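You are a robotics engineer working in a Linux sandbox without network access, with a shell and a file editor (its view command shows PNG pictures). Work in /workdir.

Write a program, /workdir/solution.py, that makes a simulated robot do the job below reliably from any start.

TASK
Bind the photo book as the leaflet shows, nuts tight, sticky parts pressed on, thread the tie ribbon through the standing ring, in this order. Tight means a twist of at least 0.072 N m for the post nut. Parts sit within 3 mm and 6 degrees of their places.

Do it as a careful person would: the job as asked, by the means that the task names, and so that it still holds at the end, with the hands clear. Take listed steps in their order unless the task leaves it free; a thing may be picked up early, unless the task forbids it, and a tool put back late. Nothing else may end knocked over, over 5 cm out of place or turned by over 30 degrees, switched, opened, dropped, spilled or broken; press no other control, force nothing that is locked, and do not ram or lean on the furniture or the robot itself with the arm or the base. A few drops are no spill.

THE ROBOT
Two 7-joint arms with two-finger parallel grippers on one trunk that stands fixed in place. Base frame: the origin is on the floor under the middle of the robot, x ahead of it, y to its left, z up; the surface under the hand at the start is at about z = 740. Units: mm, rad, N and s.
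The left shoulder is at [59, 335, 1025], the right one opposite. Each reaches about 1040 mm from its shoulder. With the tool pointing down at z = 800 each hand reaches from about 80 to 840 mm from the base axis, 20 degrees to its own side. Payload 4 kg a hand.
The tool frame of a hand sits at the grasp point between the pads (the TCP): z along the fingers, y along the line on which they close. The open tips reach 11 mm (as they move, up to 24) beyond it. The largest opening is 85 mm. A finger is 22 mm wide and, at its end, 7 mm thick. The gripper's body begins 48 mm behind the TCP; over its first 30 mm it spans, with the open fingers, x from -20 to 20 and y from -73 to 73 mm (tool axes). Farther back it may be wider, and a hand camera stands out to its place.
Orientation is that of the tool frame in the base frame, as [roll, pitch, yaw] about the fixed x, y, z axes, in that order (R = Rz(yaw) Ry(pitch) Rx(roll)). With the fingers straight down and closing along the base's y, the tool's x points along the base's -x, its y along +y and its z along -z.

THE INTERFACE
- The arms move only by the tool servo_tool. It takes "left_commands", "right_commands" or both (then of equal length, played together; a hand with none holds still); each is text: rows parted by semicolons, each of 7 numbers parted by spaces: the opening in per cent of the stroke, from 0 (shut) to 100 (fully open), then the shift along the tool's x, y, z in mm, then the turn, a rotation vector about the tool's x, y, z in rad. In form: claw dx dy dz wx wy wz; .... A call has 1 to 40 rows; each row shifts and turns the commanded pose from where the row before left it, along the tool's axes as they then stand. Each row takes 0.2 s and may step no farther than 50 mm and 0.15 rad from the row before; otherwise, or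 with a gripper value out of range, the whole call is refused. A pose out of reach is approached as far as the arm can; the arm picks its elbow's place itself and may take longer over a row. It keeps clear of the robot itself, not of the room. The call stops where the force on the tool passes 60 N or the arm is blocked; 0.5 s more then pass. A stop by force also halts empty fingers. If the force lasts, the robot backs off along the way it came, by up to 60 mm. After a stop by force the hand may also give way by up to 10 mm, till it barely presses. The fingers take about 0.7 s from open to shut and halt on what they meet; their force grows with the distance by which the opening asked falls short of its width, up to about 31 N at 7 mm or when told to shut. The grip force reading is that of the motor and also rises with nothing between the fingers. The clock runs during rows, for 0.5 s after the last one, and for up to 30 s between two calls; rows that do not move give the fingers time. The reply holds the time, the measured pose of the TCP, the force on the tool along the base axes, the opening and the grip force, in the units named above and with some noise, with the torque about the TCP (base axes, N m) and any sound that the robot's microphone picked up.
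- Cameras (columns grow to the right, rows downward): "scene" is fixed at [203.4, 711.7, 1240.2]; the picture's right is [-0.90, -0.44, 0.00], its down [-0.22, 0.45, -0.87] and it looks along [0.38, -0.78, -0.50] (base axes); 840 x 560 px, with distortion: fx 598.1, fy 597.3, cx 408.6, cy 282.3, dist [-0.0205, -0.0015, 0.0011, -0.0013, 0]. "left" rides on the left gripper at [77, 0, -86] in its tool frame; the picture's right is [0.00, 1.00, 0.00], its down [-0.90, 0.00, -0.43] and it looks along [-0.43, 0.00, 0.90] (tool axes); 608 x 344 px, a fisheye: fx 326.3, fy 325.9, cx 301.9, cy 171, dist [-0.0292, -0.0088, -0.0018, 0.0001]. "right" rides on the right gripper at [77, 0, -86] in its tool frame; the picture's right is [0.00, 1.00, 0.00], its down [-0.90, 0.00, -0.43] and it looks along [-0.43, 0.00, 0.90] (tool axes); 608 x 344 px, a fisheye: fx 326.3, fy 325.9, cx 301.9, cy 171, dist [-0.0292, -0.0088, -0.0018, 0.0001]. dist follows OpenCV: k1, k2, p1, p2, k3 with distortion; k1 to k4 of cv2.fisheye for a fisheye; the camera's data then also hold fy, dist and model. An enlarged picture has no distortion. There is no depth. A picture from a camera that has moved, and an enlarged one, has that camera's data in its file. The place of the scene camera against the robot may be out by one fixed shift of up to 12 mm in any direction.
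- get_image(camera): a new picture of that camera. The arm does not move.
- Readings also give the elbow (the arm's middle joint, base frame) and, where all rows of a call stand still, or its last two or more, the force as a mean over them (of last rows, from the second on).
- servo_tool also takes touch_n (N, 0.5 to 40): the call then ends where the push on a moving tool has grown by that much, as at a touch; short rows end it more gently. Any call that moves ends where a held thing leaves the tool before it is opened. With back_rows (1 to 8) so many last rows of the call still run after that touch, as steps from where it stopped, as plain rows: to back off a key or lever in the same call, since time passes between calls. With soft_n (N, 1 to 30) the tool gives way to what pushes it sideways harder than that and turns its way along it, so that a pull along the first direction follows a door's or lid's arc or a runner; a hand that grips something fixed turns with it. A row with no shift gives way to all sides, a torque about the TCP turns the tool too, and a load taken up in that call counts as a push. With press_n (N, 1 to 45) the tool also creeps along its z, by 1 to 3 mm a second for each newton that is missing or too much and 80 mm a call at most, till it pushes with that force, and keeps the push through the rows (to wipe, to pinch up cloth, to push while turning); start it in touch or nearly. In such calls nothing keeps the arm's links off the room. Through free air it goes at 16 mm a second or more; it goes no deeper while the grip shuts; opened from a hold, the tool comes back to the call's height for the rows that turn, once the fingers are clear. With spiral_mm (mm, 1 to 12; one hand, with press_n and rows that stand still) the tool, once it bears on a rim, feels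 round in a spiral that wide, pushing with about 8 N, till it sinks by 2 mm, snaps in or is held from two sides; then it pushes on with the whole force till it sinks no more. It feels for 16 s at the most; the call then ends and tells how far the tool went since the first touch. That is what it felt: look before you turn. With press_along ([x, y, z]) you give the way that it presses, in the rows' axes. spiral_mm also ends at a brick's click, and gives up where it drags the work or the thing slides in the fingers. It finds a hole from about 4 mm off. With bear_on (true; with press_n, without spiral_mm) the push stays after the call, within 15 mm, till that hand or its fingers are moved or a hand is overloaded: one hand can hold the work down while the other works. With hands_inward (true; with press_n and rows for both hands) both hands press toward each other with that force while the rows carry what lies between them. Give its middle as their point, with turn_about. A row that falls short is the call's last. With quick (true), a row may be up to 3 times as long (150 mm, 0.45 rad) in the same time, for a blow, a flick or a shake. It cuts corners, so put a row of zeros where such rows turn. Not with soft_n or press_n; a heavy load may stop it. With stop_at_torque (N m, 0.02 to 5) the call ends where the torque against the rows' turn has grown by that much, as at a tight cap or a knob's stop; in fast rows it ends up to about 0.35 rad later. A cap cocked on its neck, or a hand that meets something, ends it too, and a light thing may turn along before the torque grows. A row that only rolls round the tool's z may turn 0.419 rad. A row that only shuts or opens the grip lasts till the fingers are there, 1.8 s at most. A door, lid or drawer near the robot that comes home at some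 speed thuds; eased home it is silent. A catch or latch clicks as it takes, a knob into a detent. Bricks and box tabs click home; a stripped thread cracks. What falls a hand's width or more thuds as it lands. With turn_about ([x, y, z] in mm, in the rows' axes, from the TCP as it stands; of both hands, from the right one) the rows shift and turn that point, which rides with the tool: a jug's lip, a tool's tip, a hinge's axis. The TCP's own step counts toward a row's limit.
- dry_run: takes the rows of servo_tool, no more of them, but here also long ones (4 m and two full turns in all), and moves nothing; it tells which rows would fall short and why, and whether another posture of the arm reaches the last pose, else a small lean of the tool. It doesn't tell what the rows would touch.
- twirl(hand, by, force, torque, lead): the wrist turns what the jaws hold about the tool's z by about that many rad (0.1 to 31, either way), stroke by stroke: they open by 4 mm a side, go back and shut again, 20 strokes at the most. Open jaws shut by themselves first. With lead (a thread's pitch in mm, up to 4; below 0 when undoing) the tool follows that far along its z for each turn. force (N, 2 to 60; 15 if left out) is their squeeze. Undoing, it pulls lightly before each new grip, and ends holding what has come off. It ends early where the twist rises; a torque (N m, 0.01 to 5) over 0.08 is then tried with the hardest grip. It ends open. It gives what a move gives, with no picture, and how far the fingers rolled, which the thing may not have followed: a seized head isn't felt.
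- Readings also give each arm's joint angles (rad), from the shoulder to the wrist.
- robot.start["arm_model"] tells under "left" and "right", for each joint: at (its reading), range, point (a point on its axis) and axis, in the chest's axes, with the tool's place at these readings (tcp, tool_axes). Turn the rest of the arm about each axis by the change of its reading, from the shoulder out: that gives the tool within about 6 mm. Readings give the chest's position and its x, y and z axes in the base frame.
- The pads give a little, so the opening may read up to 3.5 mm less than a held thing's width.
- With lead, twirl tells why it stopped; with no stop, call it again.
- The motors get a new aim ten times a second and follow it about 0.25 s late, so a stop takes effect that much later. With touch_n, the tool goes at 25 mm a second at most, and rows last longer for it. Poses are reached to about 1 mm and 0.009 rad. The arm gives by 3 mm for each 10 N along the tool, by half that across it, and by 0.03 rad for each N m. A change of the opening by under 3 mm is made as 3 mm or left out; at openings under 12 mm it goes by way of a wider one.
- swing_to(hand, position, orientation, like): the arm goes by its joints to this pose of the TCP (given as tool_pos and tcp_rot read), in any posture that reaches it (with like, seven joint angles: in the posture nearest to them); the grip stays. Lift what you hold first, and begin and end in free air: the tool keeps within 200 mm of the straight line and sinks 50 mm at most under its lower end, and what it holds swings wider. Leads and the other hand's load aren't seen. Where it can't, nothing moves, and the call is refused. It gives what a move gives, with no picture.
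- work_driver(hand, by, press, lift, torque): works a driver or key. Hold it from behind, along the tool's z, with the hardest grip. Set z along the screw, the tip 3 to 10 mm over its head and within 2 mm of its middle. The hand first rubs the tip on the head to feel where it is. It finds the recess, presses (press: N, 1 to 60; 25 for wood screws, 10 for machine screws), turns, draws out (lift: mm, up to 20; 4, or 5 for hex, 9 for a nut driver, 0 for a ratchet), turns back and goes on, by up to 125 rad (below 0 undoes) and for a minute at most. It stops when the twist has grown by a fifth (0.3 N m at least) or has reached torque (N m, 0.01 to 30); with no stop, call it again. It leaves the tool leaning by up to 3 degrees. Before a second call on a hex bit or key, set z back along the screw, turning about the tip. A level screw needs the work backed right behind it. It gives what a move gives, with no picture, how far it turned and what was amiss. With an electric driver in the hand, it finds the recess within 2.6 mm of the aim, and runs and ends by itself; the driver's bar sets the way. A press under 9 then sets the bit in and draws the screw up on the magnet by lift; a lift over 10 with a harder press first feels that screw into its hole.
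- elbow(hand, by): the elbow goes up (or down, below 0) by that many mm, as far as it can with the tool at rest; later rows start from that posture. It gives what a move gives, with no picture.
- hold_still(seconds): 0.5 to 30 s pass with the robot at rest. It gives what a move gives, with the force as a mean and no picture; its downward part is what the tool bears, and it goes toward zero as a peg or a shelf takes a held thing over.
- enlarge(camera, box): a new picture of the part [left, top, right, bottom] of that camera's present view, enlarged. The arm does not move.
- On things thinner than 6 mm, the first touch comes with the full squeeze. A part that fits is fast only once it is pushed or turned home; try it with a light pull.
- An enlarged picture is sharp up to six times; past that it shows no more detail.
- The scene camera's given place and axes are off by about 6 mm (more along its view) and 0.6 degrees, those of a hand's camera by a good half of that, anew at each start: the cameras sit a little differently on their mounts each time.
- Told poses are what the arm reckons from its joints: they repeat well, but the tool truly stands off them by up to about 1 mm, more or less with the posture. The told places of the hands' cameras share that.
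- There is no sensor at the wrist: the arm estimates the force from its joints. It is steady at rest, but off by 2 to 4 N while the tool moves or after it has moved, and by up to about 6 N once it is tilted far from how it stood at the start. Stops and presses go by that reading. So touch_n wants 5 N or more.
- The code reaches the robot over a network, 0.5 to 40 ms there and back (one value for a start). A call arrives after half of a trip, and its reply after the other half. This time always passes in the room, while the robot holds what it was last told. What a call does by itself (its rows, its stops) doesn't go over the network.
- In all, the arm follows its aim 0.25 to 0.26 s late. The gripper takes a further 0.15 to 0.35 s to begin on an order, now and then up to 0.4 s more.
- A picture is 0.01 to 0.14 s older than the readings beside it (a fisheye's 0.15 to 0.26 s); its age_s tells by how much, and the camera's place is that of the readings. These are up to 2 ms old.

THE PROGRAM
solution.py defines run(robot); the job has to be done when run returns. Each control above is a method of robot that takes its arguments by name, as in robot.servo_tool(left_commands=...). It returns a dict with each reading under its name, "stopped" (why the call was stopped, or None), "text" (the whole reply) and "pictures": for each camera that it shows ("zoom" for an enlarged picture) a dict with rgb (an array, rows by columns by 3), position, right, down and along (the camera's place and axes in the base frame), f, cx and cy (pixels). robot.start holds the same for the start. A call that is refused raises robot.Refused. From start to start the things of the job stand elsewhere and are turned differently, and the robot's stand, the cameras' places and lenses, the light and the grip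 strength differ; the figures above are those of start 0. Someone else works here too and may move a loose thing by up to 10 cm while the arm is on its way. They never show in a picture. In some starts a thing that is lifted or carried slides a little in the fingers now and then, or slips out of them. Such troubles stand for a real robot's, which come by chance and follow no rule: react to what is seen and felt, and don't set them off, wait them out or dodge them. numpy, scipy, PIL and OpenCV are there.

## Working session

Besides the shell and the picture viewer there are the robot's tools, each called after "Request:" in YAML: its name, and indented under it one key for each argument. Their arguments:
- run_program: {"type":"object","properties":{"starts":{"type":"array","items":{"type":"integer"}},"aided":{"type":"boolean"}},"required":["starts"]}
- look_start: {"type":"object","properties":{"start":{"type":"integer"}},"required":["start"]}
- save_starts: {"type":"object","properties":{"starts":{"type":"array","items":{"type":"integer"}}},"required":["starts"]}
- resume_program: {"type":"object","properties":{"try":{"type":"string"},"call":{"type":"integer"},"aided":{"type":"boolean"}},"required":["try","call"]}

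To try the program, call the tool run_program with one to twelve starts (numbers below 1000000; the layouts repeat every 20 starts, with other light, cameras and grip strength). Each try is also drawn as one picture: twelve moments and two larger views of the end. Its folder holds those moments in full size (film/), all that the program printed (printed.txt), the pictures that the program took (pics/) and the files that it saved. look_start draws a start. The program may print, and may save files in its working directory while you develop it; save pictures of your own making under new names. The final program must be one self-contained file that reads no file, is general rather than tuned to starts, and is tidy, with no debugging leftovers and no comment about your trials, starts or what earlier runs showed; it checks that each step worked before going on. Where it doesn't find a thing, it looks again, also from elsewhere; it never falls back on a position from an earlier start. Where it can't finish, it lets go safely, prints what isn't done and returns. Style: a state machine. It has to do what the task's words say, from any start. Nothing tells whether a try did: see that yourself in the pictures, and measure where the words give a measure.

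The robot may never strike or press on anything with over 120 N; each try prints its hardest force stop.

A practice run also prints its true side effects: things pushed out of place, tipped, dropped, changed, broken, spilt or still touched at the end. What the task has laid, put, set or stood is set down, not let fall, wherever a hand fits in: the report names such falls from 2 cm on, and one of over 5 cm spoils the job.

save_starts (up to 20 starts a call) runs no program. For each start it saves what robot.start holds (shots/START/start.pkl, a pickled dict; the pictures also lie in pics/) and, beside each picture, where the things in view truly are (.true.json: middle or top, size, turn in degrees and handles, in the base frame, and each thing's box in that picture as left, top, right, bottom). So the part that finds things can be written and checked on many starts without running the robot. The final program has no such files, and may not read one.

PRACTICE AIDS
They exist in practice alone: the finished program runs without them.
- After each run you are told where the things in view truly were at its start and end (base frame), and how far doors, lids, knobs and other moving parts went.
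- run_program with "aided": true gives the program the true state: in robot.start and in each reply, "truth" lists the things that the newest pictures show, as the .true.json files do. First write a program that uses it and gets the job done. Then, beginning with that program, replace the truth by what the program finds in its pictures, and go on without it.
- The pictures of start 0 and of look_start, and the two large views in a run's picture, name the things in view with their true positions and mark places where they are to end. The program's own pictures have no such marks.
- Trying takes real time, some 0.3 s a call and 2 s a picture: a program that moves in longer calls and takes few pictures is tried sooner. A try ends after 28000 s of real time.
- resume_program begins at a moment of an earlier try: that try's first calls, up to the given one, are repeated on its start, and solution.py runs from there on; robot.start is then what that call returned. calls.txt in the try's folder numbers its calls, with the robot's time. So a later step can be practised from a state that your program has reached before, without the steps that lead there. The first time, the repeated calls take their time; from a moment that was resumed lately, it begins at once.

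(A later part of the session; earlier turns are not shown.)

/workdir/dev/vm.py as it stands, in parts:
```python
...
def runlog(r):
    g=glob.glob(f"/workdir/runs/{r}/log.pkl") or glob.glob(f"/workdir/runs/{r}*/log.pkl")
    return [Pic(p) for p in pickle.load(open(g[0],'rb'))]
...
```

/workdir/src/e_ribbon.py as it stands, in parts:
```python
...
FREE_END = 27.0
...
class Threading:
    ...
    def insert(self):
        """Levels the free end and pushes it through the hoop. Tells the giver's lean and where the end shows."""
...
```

View /workdir/tmp/b.png

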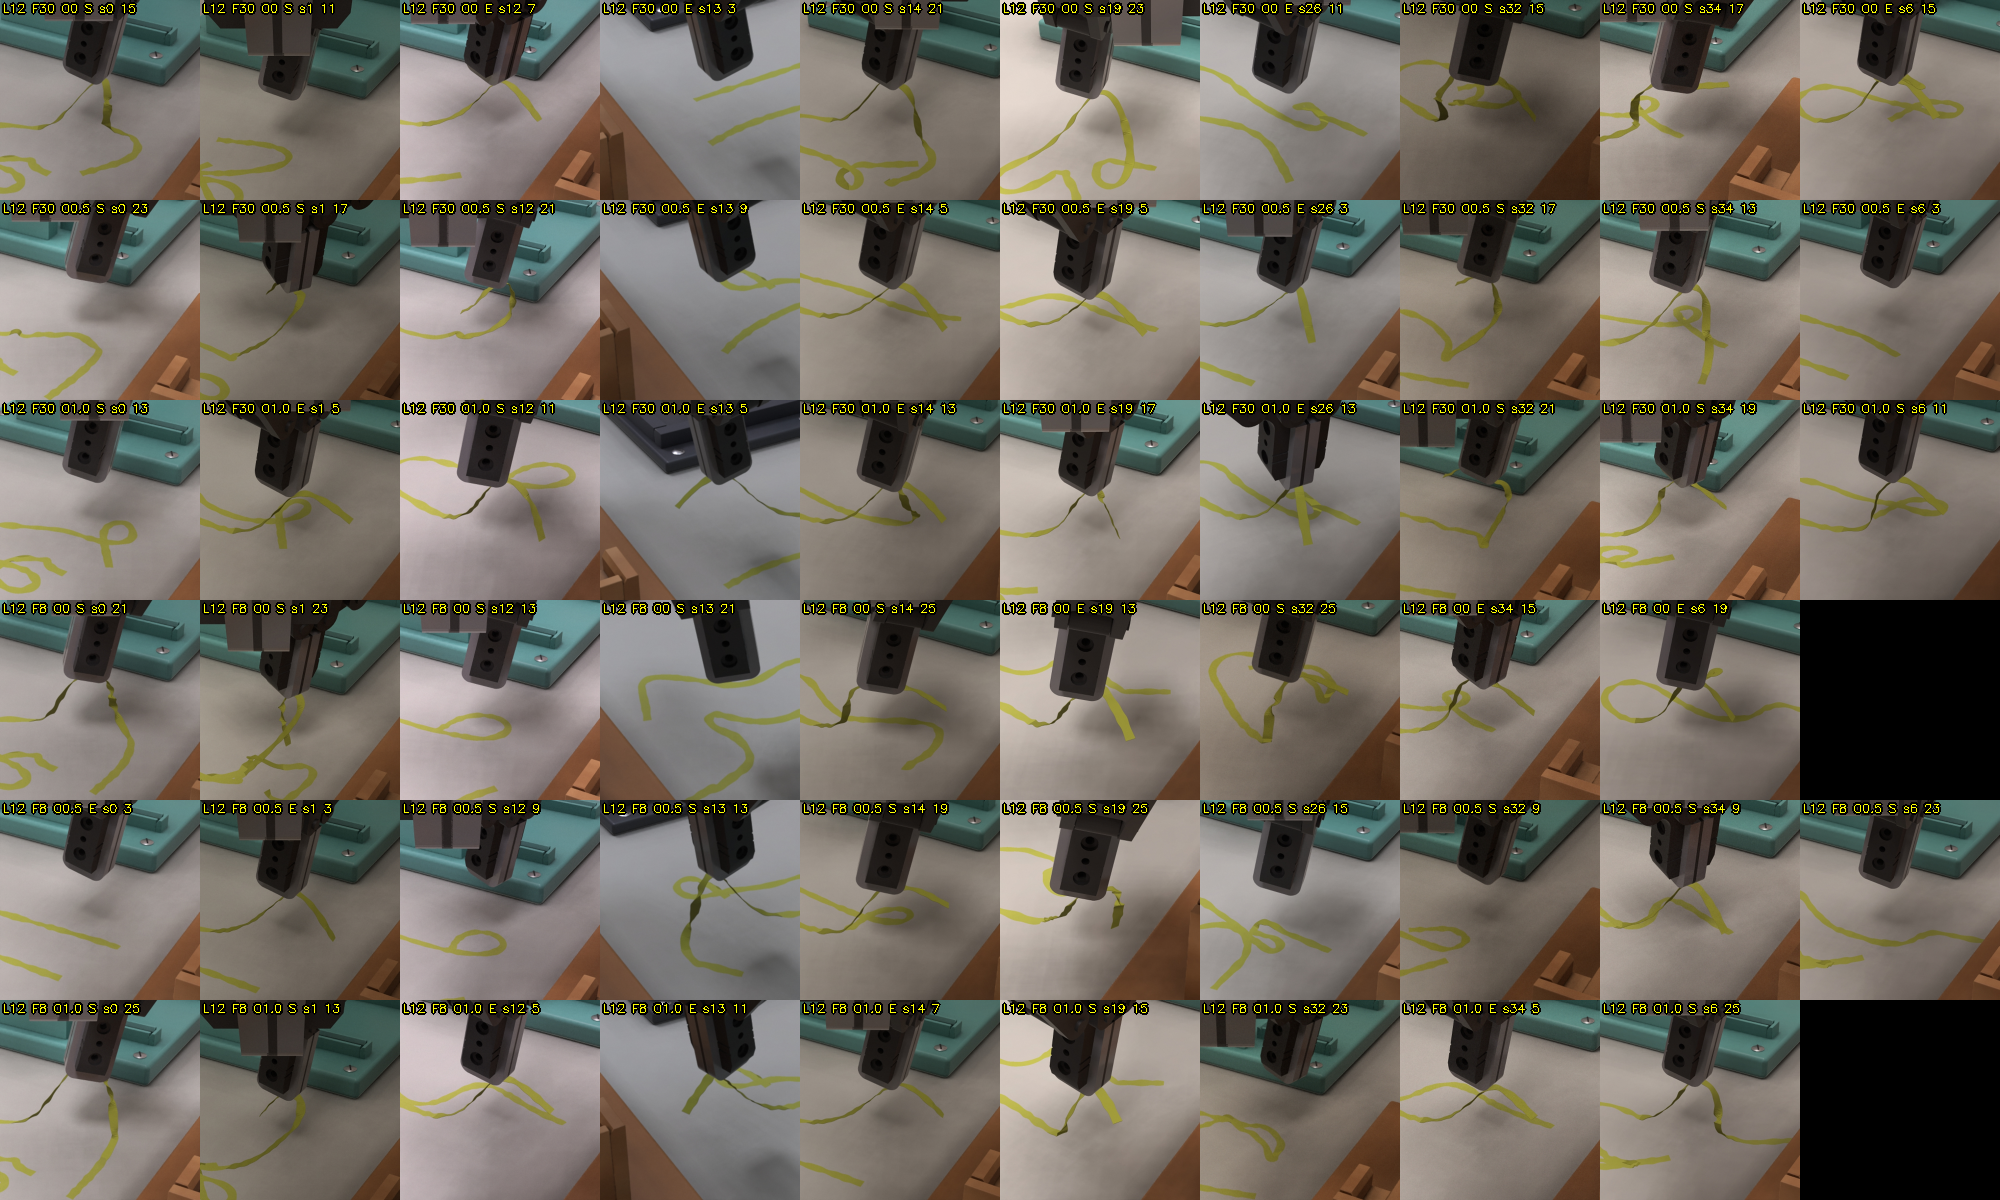

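View /workdir/tmp/a.png

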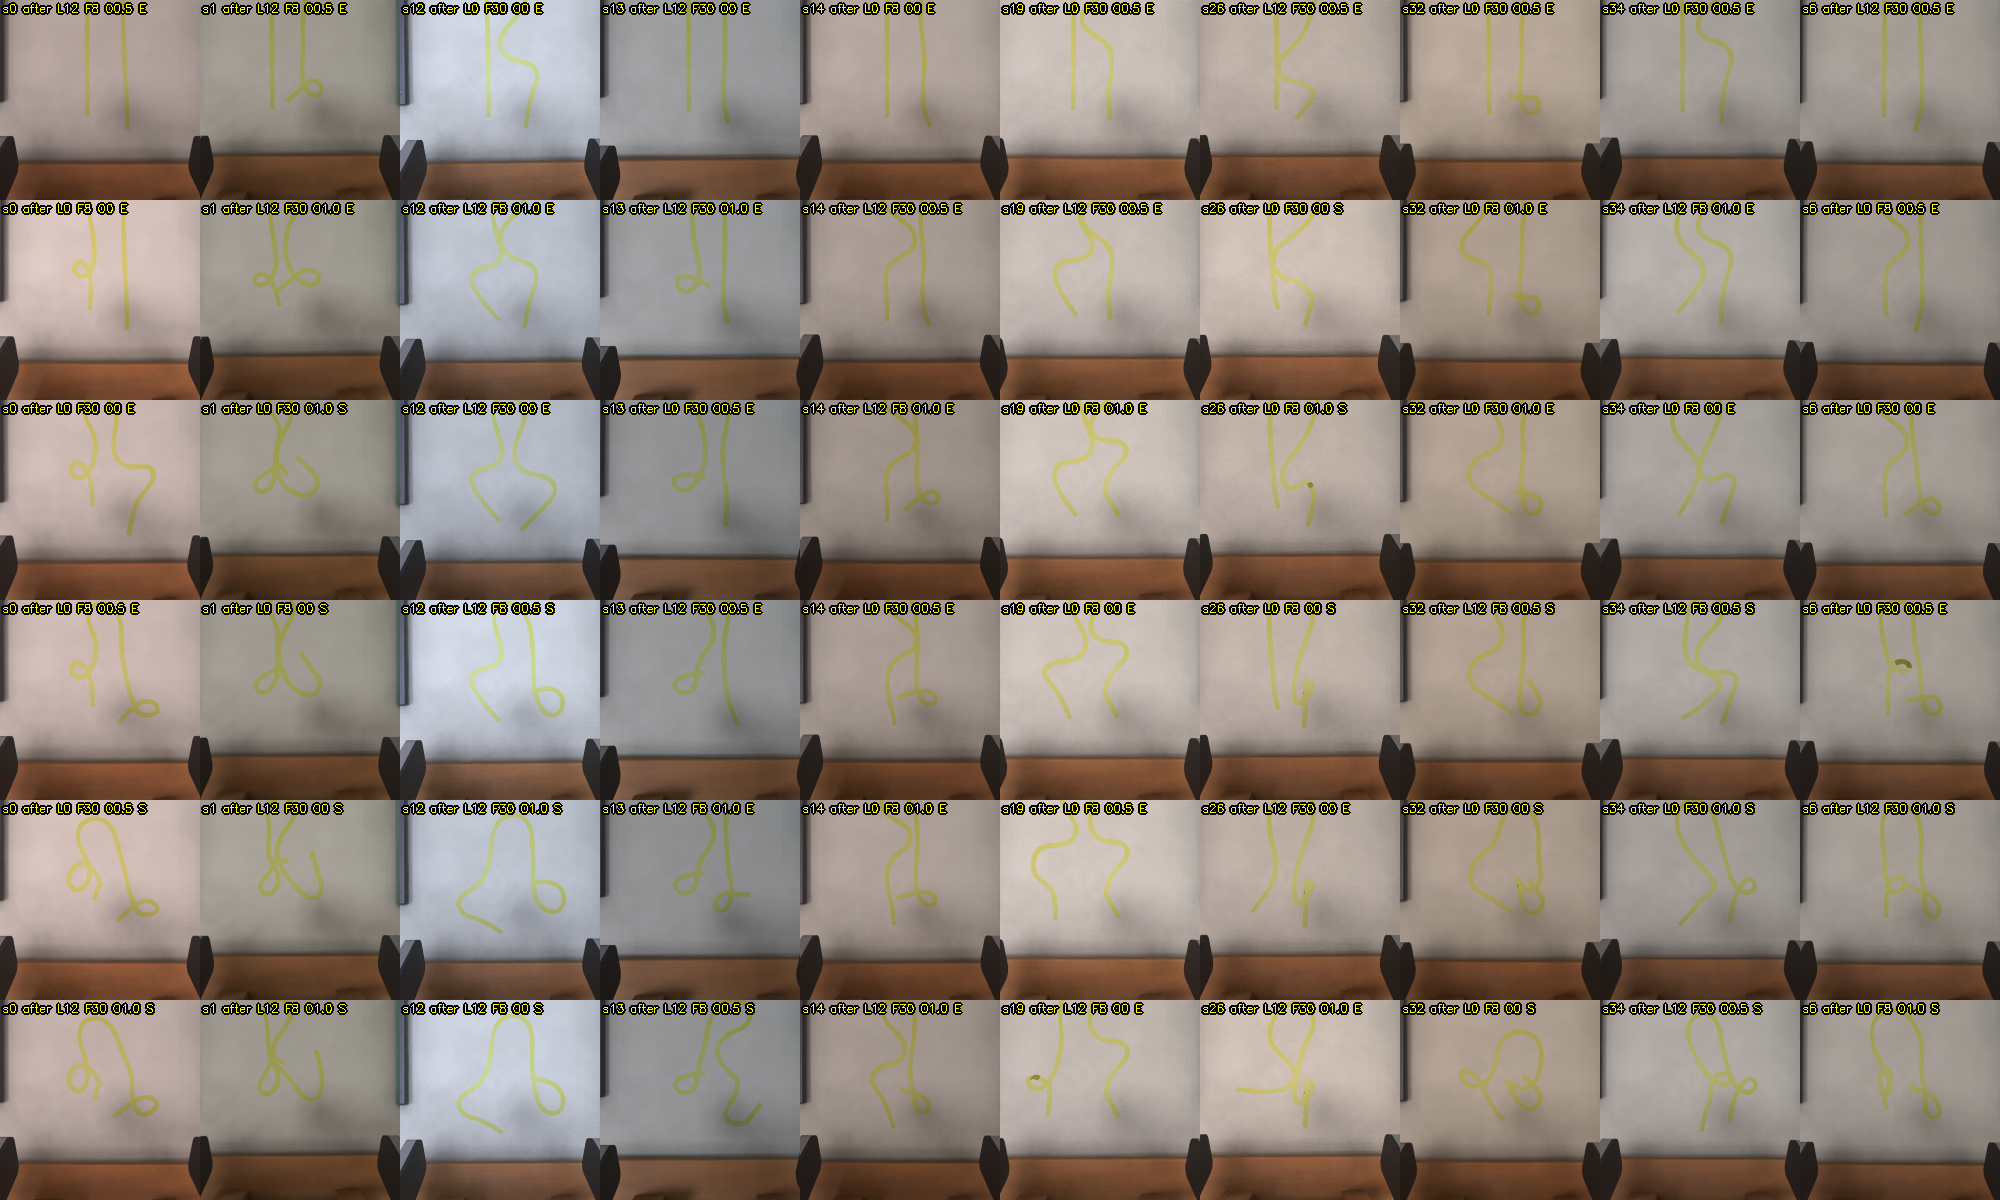

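```bash
cd /workdir
for s in runs/046_start*; do echo "### $s"; sed -n '/RIBBON call/,$p' $s/out.txt | grep -E "==|ends|ribbon|over|While|END" | cut -c1-150 | head -16; done
python - <<'E'
import sys; sys.path.insert(0,'dev')
from vm import *
ims=[]
for r,i in (("050_start12",5),("050_start14",3),("050_start34",3),("050_start0",3)):
    L=runlog(r); ims.append(L[i]['rgb'][::-1,::-1])
cv2.imwrite('tmp/a.png',np.hstack(ims[:3])[...,::-1])
E
```

```text
### runs/046_start1
== 7 RIBBON call 234 t 440.5 pic 37 laid 0 fail 0 16:52:52
    ends 37 ['[662.2 -28.4 740. ] rpy [  0.    0.  178.9]', '[651.9 -60.2 740. ] rpy [   0.     0.  -179.4]']
    ribbon [38, 39, 40] survey/insert 0
While threading the ribbon: no free end of the right length shows at the fingers.
== 8 RIBBON call 274 t 503.4 pic 41 laid 0 fail 1 16:53:33
    ribbon [41, 42] is_threaded/ribbon 0
    ends 43 ['[662.4 -28.7 740. ] rpy [  0.   0. 179.]', '[649.5 -60.3 740. ] rpy [   0.     0.  -175.2]']
    ribbon [44, 45, 46] survey/insert 0
While threading the ribbon: no free end of the right length shows at the fingers.
== 9 RIBBON call 324 t 588.4 pic 47 laid 0 fail 2 16:54:31
    ribbon [47, 48] is_threaded/ribbon 0
    ends 49 ['[662.4 -28.7 740. ] rpy [  0.    0.  179.2]', '[617.3 -74.3 740. ] rpy [  0.    0.  -39.6]']
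    ribbon [50, 51, 52] survey/insert 0
While threading the ribbon: no free end of the right length shows at the fingers.
== 10 RIBBON call 374 t 674.3 pic 53 laid 0 fail 3 16:55:32
    ribbon [53, 54] is_threaded/ribbon 0
### runs/046_start12
== 7 RIBBON call 228 t 412.8 pic 37 laid 0 fail 0 16:52:25
    ends 37 ['[613.4 -28.9 740. ] rpy [  0.    0.  179.5]', '[602.9 -61.1 740. ] rpy [   0.    0. -180.]']
    ribbon [38, 39, 40] survey/insert 6735 [-41.36  -6.2   -1.23] [-18.36   1.8   17.27]
    ribbon [41, 42, 43] survey/insert 0
While threading the ribbon: the ribbon's end has not come through the standing ring.
== 8 RIBBON call 280 t 487.6 pic 44 laid 0 fail 1 16:53:31
    ribbon [44, 45] is_threaded/ribbon 0
    ends 46 ['[613.4 -28.9 740. ] rpy [  0.   0. 179.]']
    ribbon [47, 48, 49] survey/insert 0
While threading the ribbon: no free end of the right length shows at the fingers.
== 9 RIBBON call 330 t 571.6 pic 50 laid 0 fail 2 16:54:24
    ribbon [50, 51] is_threaded/ribbon 122 [-10.    1.5 -10. ] [-6.  6. -4.]
    ribbon [50, 51] is_threaded/ribbon 0
    ends 52 ['[611.8 -27.4 740. ] rpy [  0.   0. 172.]']
    ribbon [53, 54, 55] survey/insert 0
While threading the ribbon: no free end of the right length shows at the fingers.
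### runs/046_start14
== 7 RIBBON call 232 t 467.3 pic 37 laid 0 fail 0 16:53:17
    ends 37 ['[612.1 -79.1 740. ] rpy [   0.     0.  -179.9]', '[ 601.6 -111.3  740. ] rpy [  0.    0.  179.7]']
    ribbon [38, 39, 40] survey/insert 4316 [-41.27  -5.43   8.47] [-17.77   5.57  16.97]
    ribbon [41, 42, 43] survey/insert 3197 [-1.7  -3.6  -2.76] [20.8   5.4   3.24]
    over lean 8 [13.47  0.16 -0.04] corner [-4.8   0.49  1.24]
    ribbon [44, 45] is_threaded/ribbon 1085 [-10.  -5. -10.] [-6.   1.5  0. ]
    ribbon [44, 45] is_threaded/ribbon 1600 [  6.   -4.5 -10. ] [10.   2.5  0.5]
    ribbon [44, 45] is_threaded/ribbon 771 [ 46.  -4. -60.] [ 54.   2. -28.]
END DONE
### runs/046_start2
== 7 RIBBON call 232 t 402.3 pic 37 laid 0 fail 0 16:52:25
    ends 37 ['[812.2 -29.6 740. ] rpy [  0.   0. 180.]', '[802.6 -61.4 740. ] rpy [   0.     0.  -179.9]']
While threading the ribbon: swing_to was refused: it found no way there; nothing moved.
== 8 RIBBON call 260 t 442.9 pic 38 laid 0 fail 1 16:52:54
    ribbon [38, 39] is_threaded/ribbon 0
    ends 40 ['[799.7 -63.3 740. ] rpy [   0.     0.  -177.8]', '[812.9 -29.4 740. ] rpy [  0.    0.  179.2]']
While threading the ribbon: swing_to was refused: it found no way there; nothing moved.
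== 9 RIBBON call 298 t 503.7 pic 41 laid 0 fail 2 16:53:32
    ribbon [41, 42] is_threaded/ribbon 0
    ends 43 ['[796.9 -64.4 740. ] rpy [   0.     0.  -173.1]', '[812.4 -29.2 740. ] rpy [   0.    0. -180.]']
    ribbon [44, 45, 46] survey/insert 0
While threading the ribbon: no free end of the right length shows at the fingers.
== 10 RIBBON call 348 t 585.2 pic 47 laid 0 fail 3 16:54:24
    ribbon [47, 48] is_threaded/ribbon 0
    ends 49 ['[813.  -29.3 740. ] rpy [   0.     0.  -179.2]', '[793.4 -62.  740. ] rpy [  0.    0.  174.3]']
While threading the ribbon: swing_to was refused: it found no way there; nothing moved.
### runs/046_start3
== 7 RIBBON call 233 t 423.8 pic 37 laid 0 fail 0 16:52:28
    ends 37 ['[711.7  71.3 740. ] rpy [   0.     0.  -179.2]', '[702.   39.2 740. ] rpy [  0.   0. 180.]']
    ribbon [38, 39, 40] survey/insert 3297 [-41.71  -8.01   6.39] [-18.21   3.49  17.89]
    ribbon [41, 42, 43] survey/insert 2842 [-1.91 -6.09 -4.38] [20.09  1.91  4.12]
    over lean 5 [13.25 -2.83 -1.6 ] corner [-5.01 -0.19  0.02]
    ribbon [44, 45] is_threaded/ribbon 0
While threading the ribbon: the ribbon does not run through the standing ring.
== 8 RIBBON call 301 t 531.4 pic 46 laid 0 fail 1 16:54:13
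    ribbon [46, 47] is_threaded/ribbon 0
    ends 48 []
    ends 49 []
    ends 50 []
    ends 51 []
    ends 52 ['[612.3  57.2 740. ] rpy [ 0.   0.  96.1]']
While threading the ribbon: no end of the ribbon is to be seen.
== 9 RIBBON call 340 t 596.1 pic 53 laid 0 fail 2 16:54:53
### runs/046_start8
== 10 RIBBON call 370 t 643.7 pic 61 laid 0 fail 0 16:55:11
    ends 61 ['[812.8  71.  740. ] rpy [  0.   0. 180.]', '[802.3  38.5 740. ] rpy [  0.    0.  178.4]']
    ribbon [62, 63, 64] survey/insert 5501 [-30.59 -13.57   4.94] [-2.59 -0.07 18.94]
    ribbon [65, 66, 67] survey/insert 4090 [-1.77 -5.64 -5.03] [24.73  3.86  4.97]
    over lean 4 [13.35 -1.87 -0.51] corner [-4.67 -0.54  0.37]
    ribbon [68, 69] is_threaded/ribbon 1384 [-10.  -6. -10.] [-6.   3.5  0. ]
    ribbon [68, 69] is_threaded/ribbon 3146 [  6.  -6. -10.] [10.   6.   0.5]
    ribbon [68, 69] is_threaded/ribbon 828 [ 46.  -5. -60.] [ 54.   2. -22.]
END DONE
```

View /workdir/tmp/a.png

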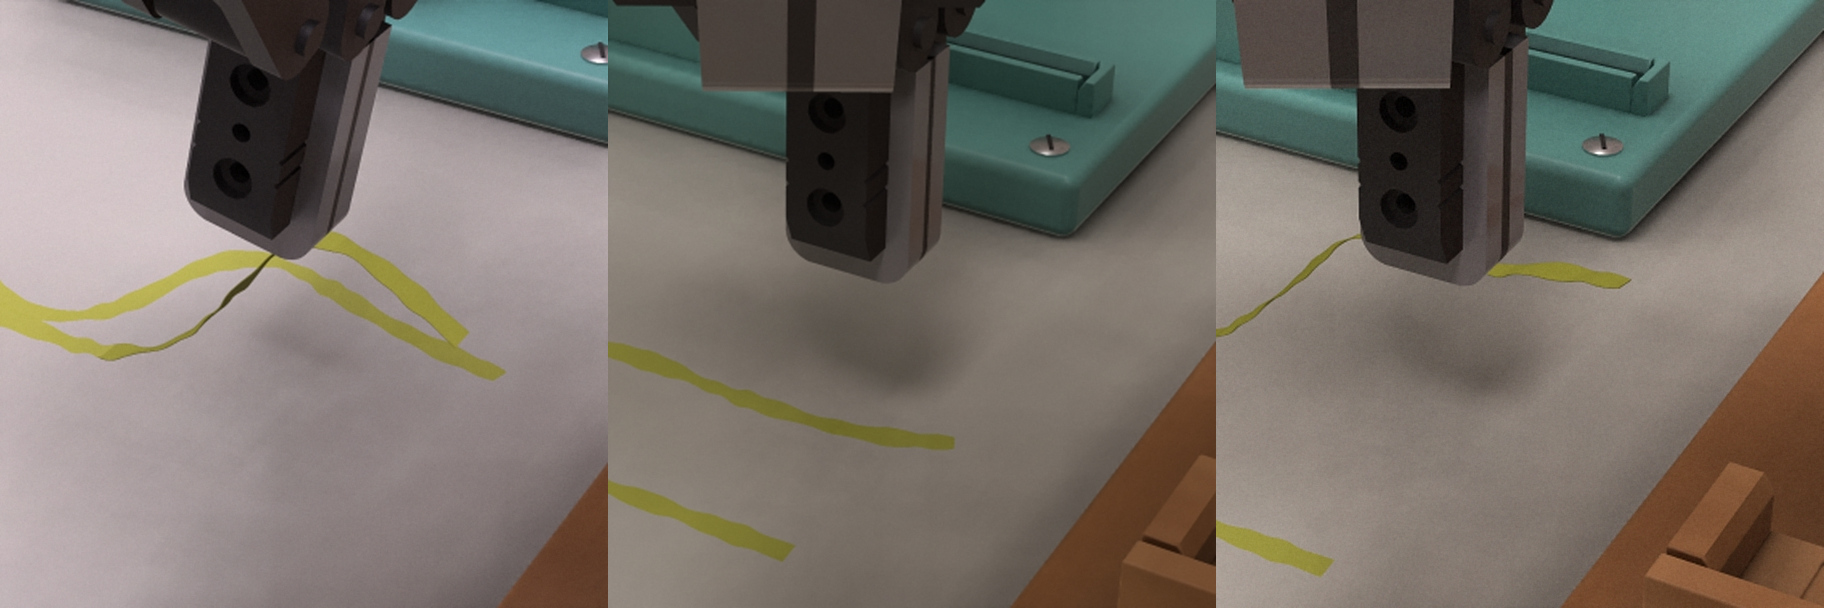

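```bash
cd /workdir; python - <<'E'
import cv2,glob,numpy as np
f=sorted(glob.glob('runs/049_start8/film/*')); print(f[-3:])
a=[cv2.imread(x) for x in (f[-1],f[-2])]; print([x.shape for x in a])
h=min(x.shape[0] for x in a); cv2.imwrite('tmp/a.png',np.hstack([cv2.resize(x,None,fx=700/x.shape[0],fy=700/x.shape[0]) for x in a]))
E
cat src/c_measure.py | sed -n 1,140p
```

```text
['runs/049_start8/film/09_967s.png', 'runs/049_start8/film/10_1131s.png', 'runs/049_start8/film/11_1317s.png']
[(400, 640, 3), (400, 640, 3)]
# ---------------------------------------------------------------- measuring in pictures

HOLE_RADIUS = 3.1
HOLE_SPACING = 38.0
BRINK_CONTRAST = 0.1


def table_grey(views):
    """The chroma of the table, which is the commonest of the nearly grey ones."""
    colours = np.concatenate([cv2.blur(view.rgb, (5, 5))[::4, ::4].reshape(-1, 3) for view in views])
    shades = chroma(colours[(colours.max(1) < 248) & (colours.min(1) > 70)])
    counts, reds, blues = np.histogram2d(*shades.T, bins=(50, 36), range=((-0.2, 0.3), (-0.2, 0.16)))
    if counts.sum() < 100:
        raise Trouble("the table does not show")
    red, blue = np.unravel_index(ndimage.gaussian_filter(counts, 1).argmax(), counts.shape)
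    return np.median(shades[np.linalg.norm(shades - (reds[red], blues[blue]), axis=1) < 0.03], 0)


def disc(diameter):
    size = 2 * round(diameter / 2) + 1
    return cv2.getStructuringElement(cv2.MORPH_ELLIPSE, (size, size))


def solid(view, tint, gaps, lines=0.0):
    """The mask of a tint with narrow gaps closed and thin lines left out; both widths are in mm."""
    pixels_per_mm = view.focus / np.linalg.norm(view.middle - view.eye)
    closed = cv2.morphologyEx(view.mask(tint), cv2.MORPH_CLOSE, disc(gaps * pixels_per_mm))
    return cv2.morphologyEx(closed, cv2.MORPH_OPEN, disc(lines * pixels_per_mm))


def patches(view, mask, z, least, most=math.inf):
    """The connected parts of a mask whose area lies between two bounds, as one point per square mm."""
    points = grid_on(level(*view.middle[:2], z), 1.2 * view.radius, 1.0)
    count, labels, sizes, _ = cv2.connectedComponentsWithStats((view.sample(points, mask) > 0.5).astype(np.uint8))
    return [points[labels == k] for k in range(1, count) if least <= sizes[k, cv2.CC_STAT_AREA] <= most]


def peaks(strength, offsets, favour=1.0):
    """For each row, where between the offsets its most favoured peak lies, and how high that is."""
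    summits = strength * (strength == ndimage.maximum_filter1d(strength, 3, axis=1))
    rows, best = np.arange(len(strength)), (summits * favour)[:, 1:-1].argmax(1) + 1
    before, top, after = (strength[rows, best + k] for k in (-1, 0, 1))
    between = np.clip(0.5 * (after - before) / np.maximum(2 * top - before - after, 1e-6), -1, 1)
    return offsets[best] + between * (offsets[1] - offsets[0]), top


def robust_solve(matrix, wanted, scale, prior=1e-3):
    """Least squares that gives little weight to rows that miss by much more than the scale."""
    weights = np.ones(len(wanted))
    for widening in (4, 2, 1, 1, 1):
        weighted = matrix.T * weights
        solution = np.linalg.solve(weighted @ matrix + np.eye(matrix.shape[1]) * prior, weighted @ wanted)
        misses = wanted - matrix @ solution
        weights = 1 / (1 + (misses / (scale * widening)) ** 2) ** 2
    return solution, misses


def crossing(sights):
    """The point at which the rays from several views through their points come closest together."""
    matrix, wanted = 1e-3 * np.eye(3), 1e-3 * sights[0][1]
    for view, point in sights:
        ray = unit(point - view.eye)
        across = np.eye(3) - np.outer(ray, ray)
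        matrix, wanted = matrix + across, wanted + across @ point
    return np.linalg.solve(matrix, wanted)


def fit_hole(view, plane):
    """The middle of the hole that lies near the origin of a plane, or None."""
    spokes, radii = around(40), np.arange(1.4, 5.2, 0.08)
    for _ in range(3):
        colours = view.sample(apply(plane, radii[None, :, None] * spokes[:, None]))
        face = np.median(colours[:, -8:].reshape(-1, 3), 0)
        unlike = np.minimum(np.linalg.norm(colours - face, axis=2), 0.45 * np.linalg.norm(face))
        brink, _ = peaks(-ndimage.gaussian_filter1d(unlike, 2, axis=1, order=1, mode="nearest"), radii)
        (x, y, radius), misses = robust_solve(np.c_[spokes[:, :2], np.ones(len(spokes))], brink, 0.15)
        plane = plane @ shift(x, y, 0)
    round_enough = abs(radius - HOLE_RADIUS) < 0.5 and np.mean(abs(misses) < 0.2) > 0.7
    return place(plane) if round_enough else None


def find_holes(view, plane, half):
    """The middles of the binding holes in a square of a plane."""
    step = 0.7
    points = grid_on(plane, half, step)
    picture = np.log(cv2.GaussianBlur(view.sample(points), (0, 0), 0.8) + 15)

    def at_radius(radius, count):
        return [np.roll(picture, np.round(spoke[:2] * radius / step).astype(int), (0, 1)) for spoke in around(count)]

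    def distance(a, b):
        return cv2.transform(cv2.absdiff(a, b), np.ones((1, 3)))

    border = at_radius(4.9, 10)
    face = sum(border) / len(border)
    score = (np.min([distance(inner, face) for inner in at_radius(1.9, 6)], 0)
             - np.max([distance(outer, face) for outer in border], 0))
    spots = (score > 0.25) & (score == cv2.dilate(score, np.ones((9, 9), np.uint8)))
    holes = [fit_hole(view, pose_of(plane[:3, :3], point)) for point in points[spots]]
    return [hole for hole in holes if hole is not None]


def hole_pairs(holes, within=1.2):
    return [(a, b) for a, b in itertools.combinations(range(len(holes)), 2)
            if abs(np.linalg.norm(holes[a] - holes[b]) - HOLE_SPACING) < within]


def calibrate(arm, views, middle):
    """Finds how a camera really sits on its hand, from the same holes seen from several sides."""
    holes, sightings = [], []
    for index, view in enumerate(views):
        found = find_holes(view, level(*middle), 170)
        for hole in (found[k] for k in set(itertools.chain(*hole_pairs(found, 2.5)))):
            same = [k for k, known in enumerate(holes) if gap(hole, known) < 15]
            if not same:
                holes.append(hole)
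            sightings.append((index, same[0] if same else len(holes) - 1, *view.project(hole)))
    sightings = np.array(sightings).reshape(-1, 4)
    counts = np.bincount(sightings[:, 1].astype(int), minlength=len(holes))
    sightings = sightings[counts[sightings[:, 1].astype(int)] >= 3]
    if len(sightings) < 16:
        raise Trouble(f"the {arm.side} camera sees too few holes to measure itself by")
    in_view, of_hole = sightings[:, :2].astype(int).T
    pairs = np.array([pair for pair in hole_pairs(holes, 2.5) if counts[list(pair)].min() >= 3], int).reshape(-1, 2)
    expected = np.array([4, 4, 6, 0.008, 0.008, 0.008, 0.004, 0.7])

    def misses(unknowns):
        mount = unknowns * expected
        arm.mount, arm.zoom = nudge(mount[:6]), 1 + mount[6]
        points = np.concatenate([view.on_plane(sightings[in_view == k, 2:], middle[2] + mount[7])[:, :2]
                                 for k, view in enumerate(views)])
        means = np.stack([np.bincount(of_hole, points[:, k], len(holes)) for k in (0, 1)], 1) / counts[:, None]
        spacings = np.linalg.norm(means[pairs[:, 0]] - means[pairs[:, 1]], axis=1)
        return np.r_[(points - means[of_hole]).ravel() / 0.15, (spacings - HOLE_SPACING) / 0.03, unknowns]

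    solution = optimize.least_squares(misses, np.zeros(8), loss="soft_l1").x
    if np.median(abs(misses(solution))) > 2:
        arm.mount, arm.zoom = np.eye(4), 1.0
        raise Trouble(f"the pictures of the {arm.side} camera do not agree")
```

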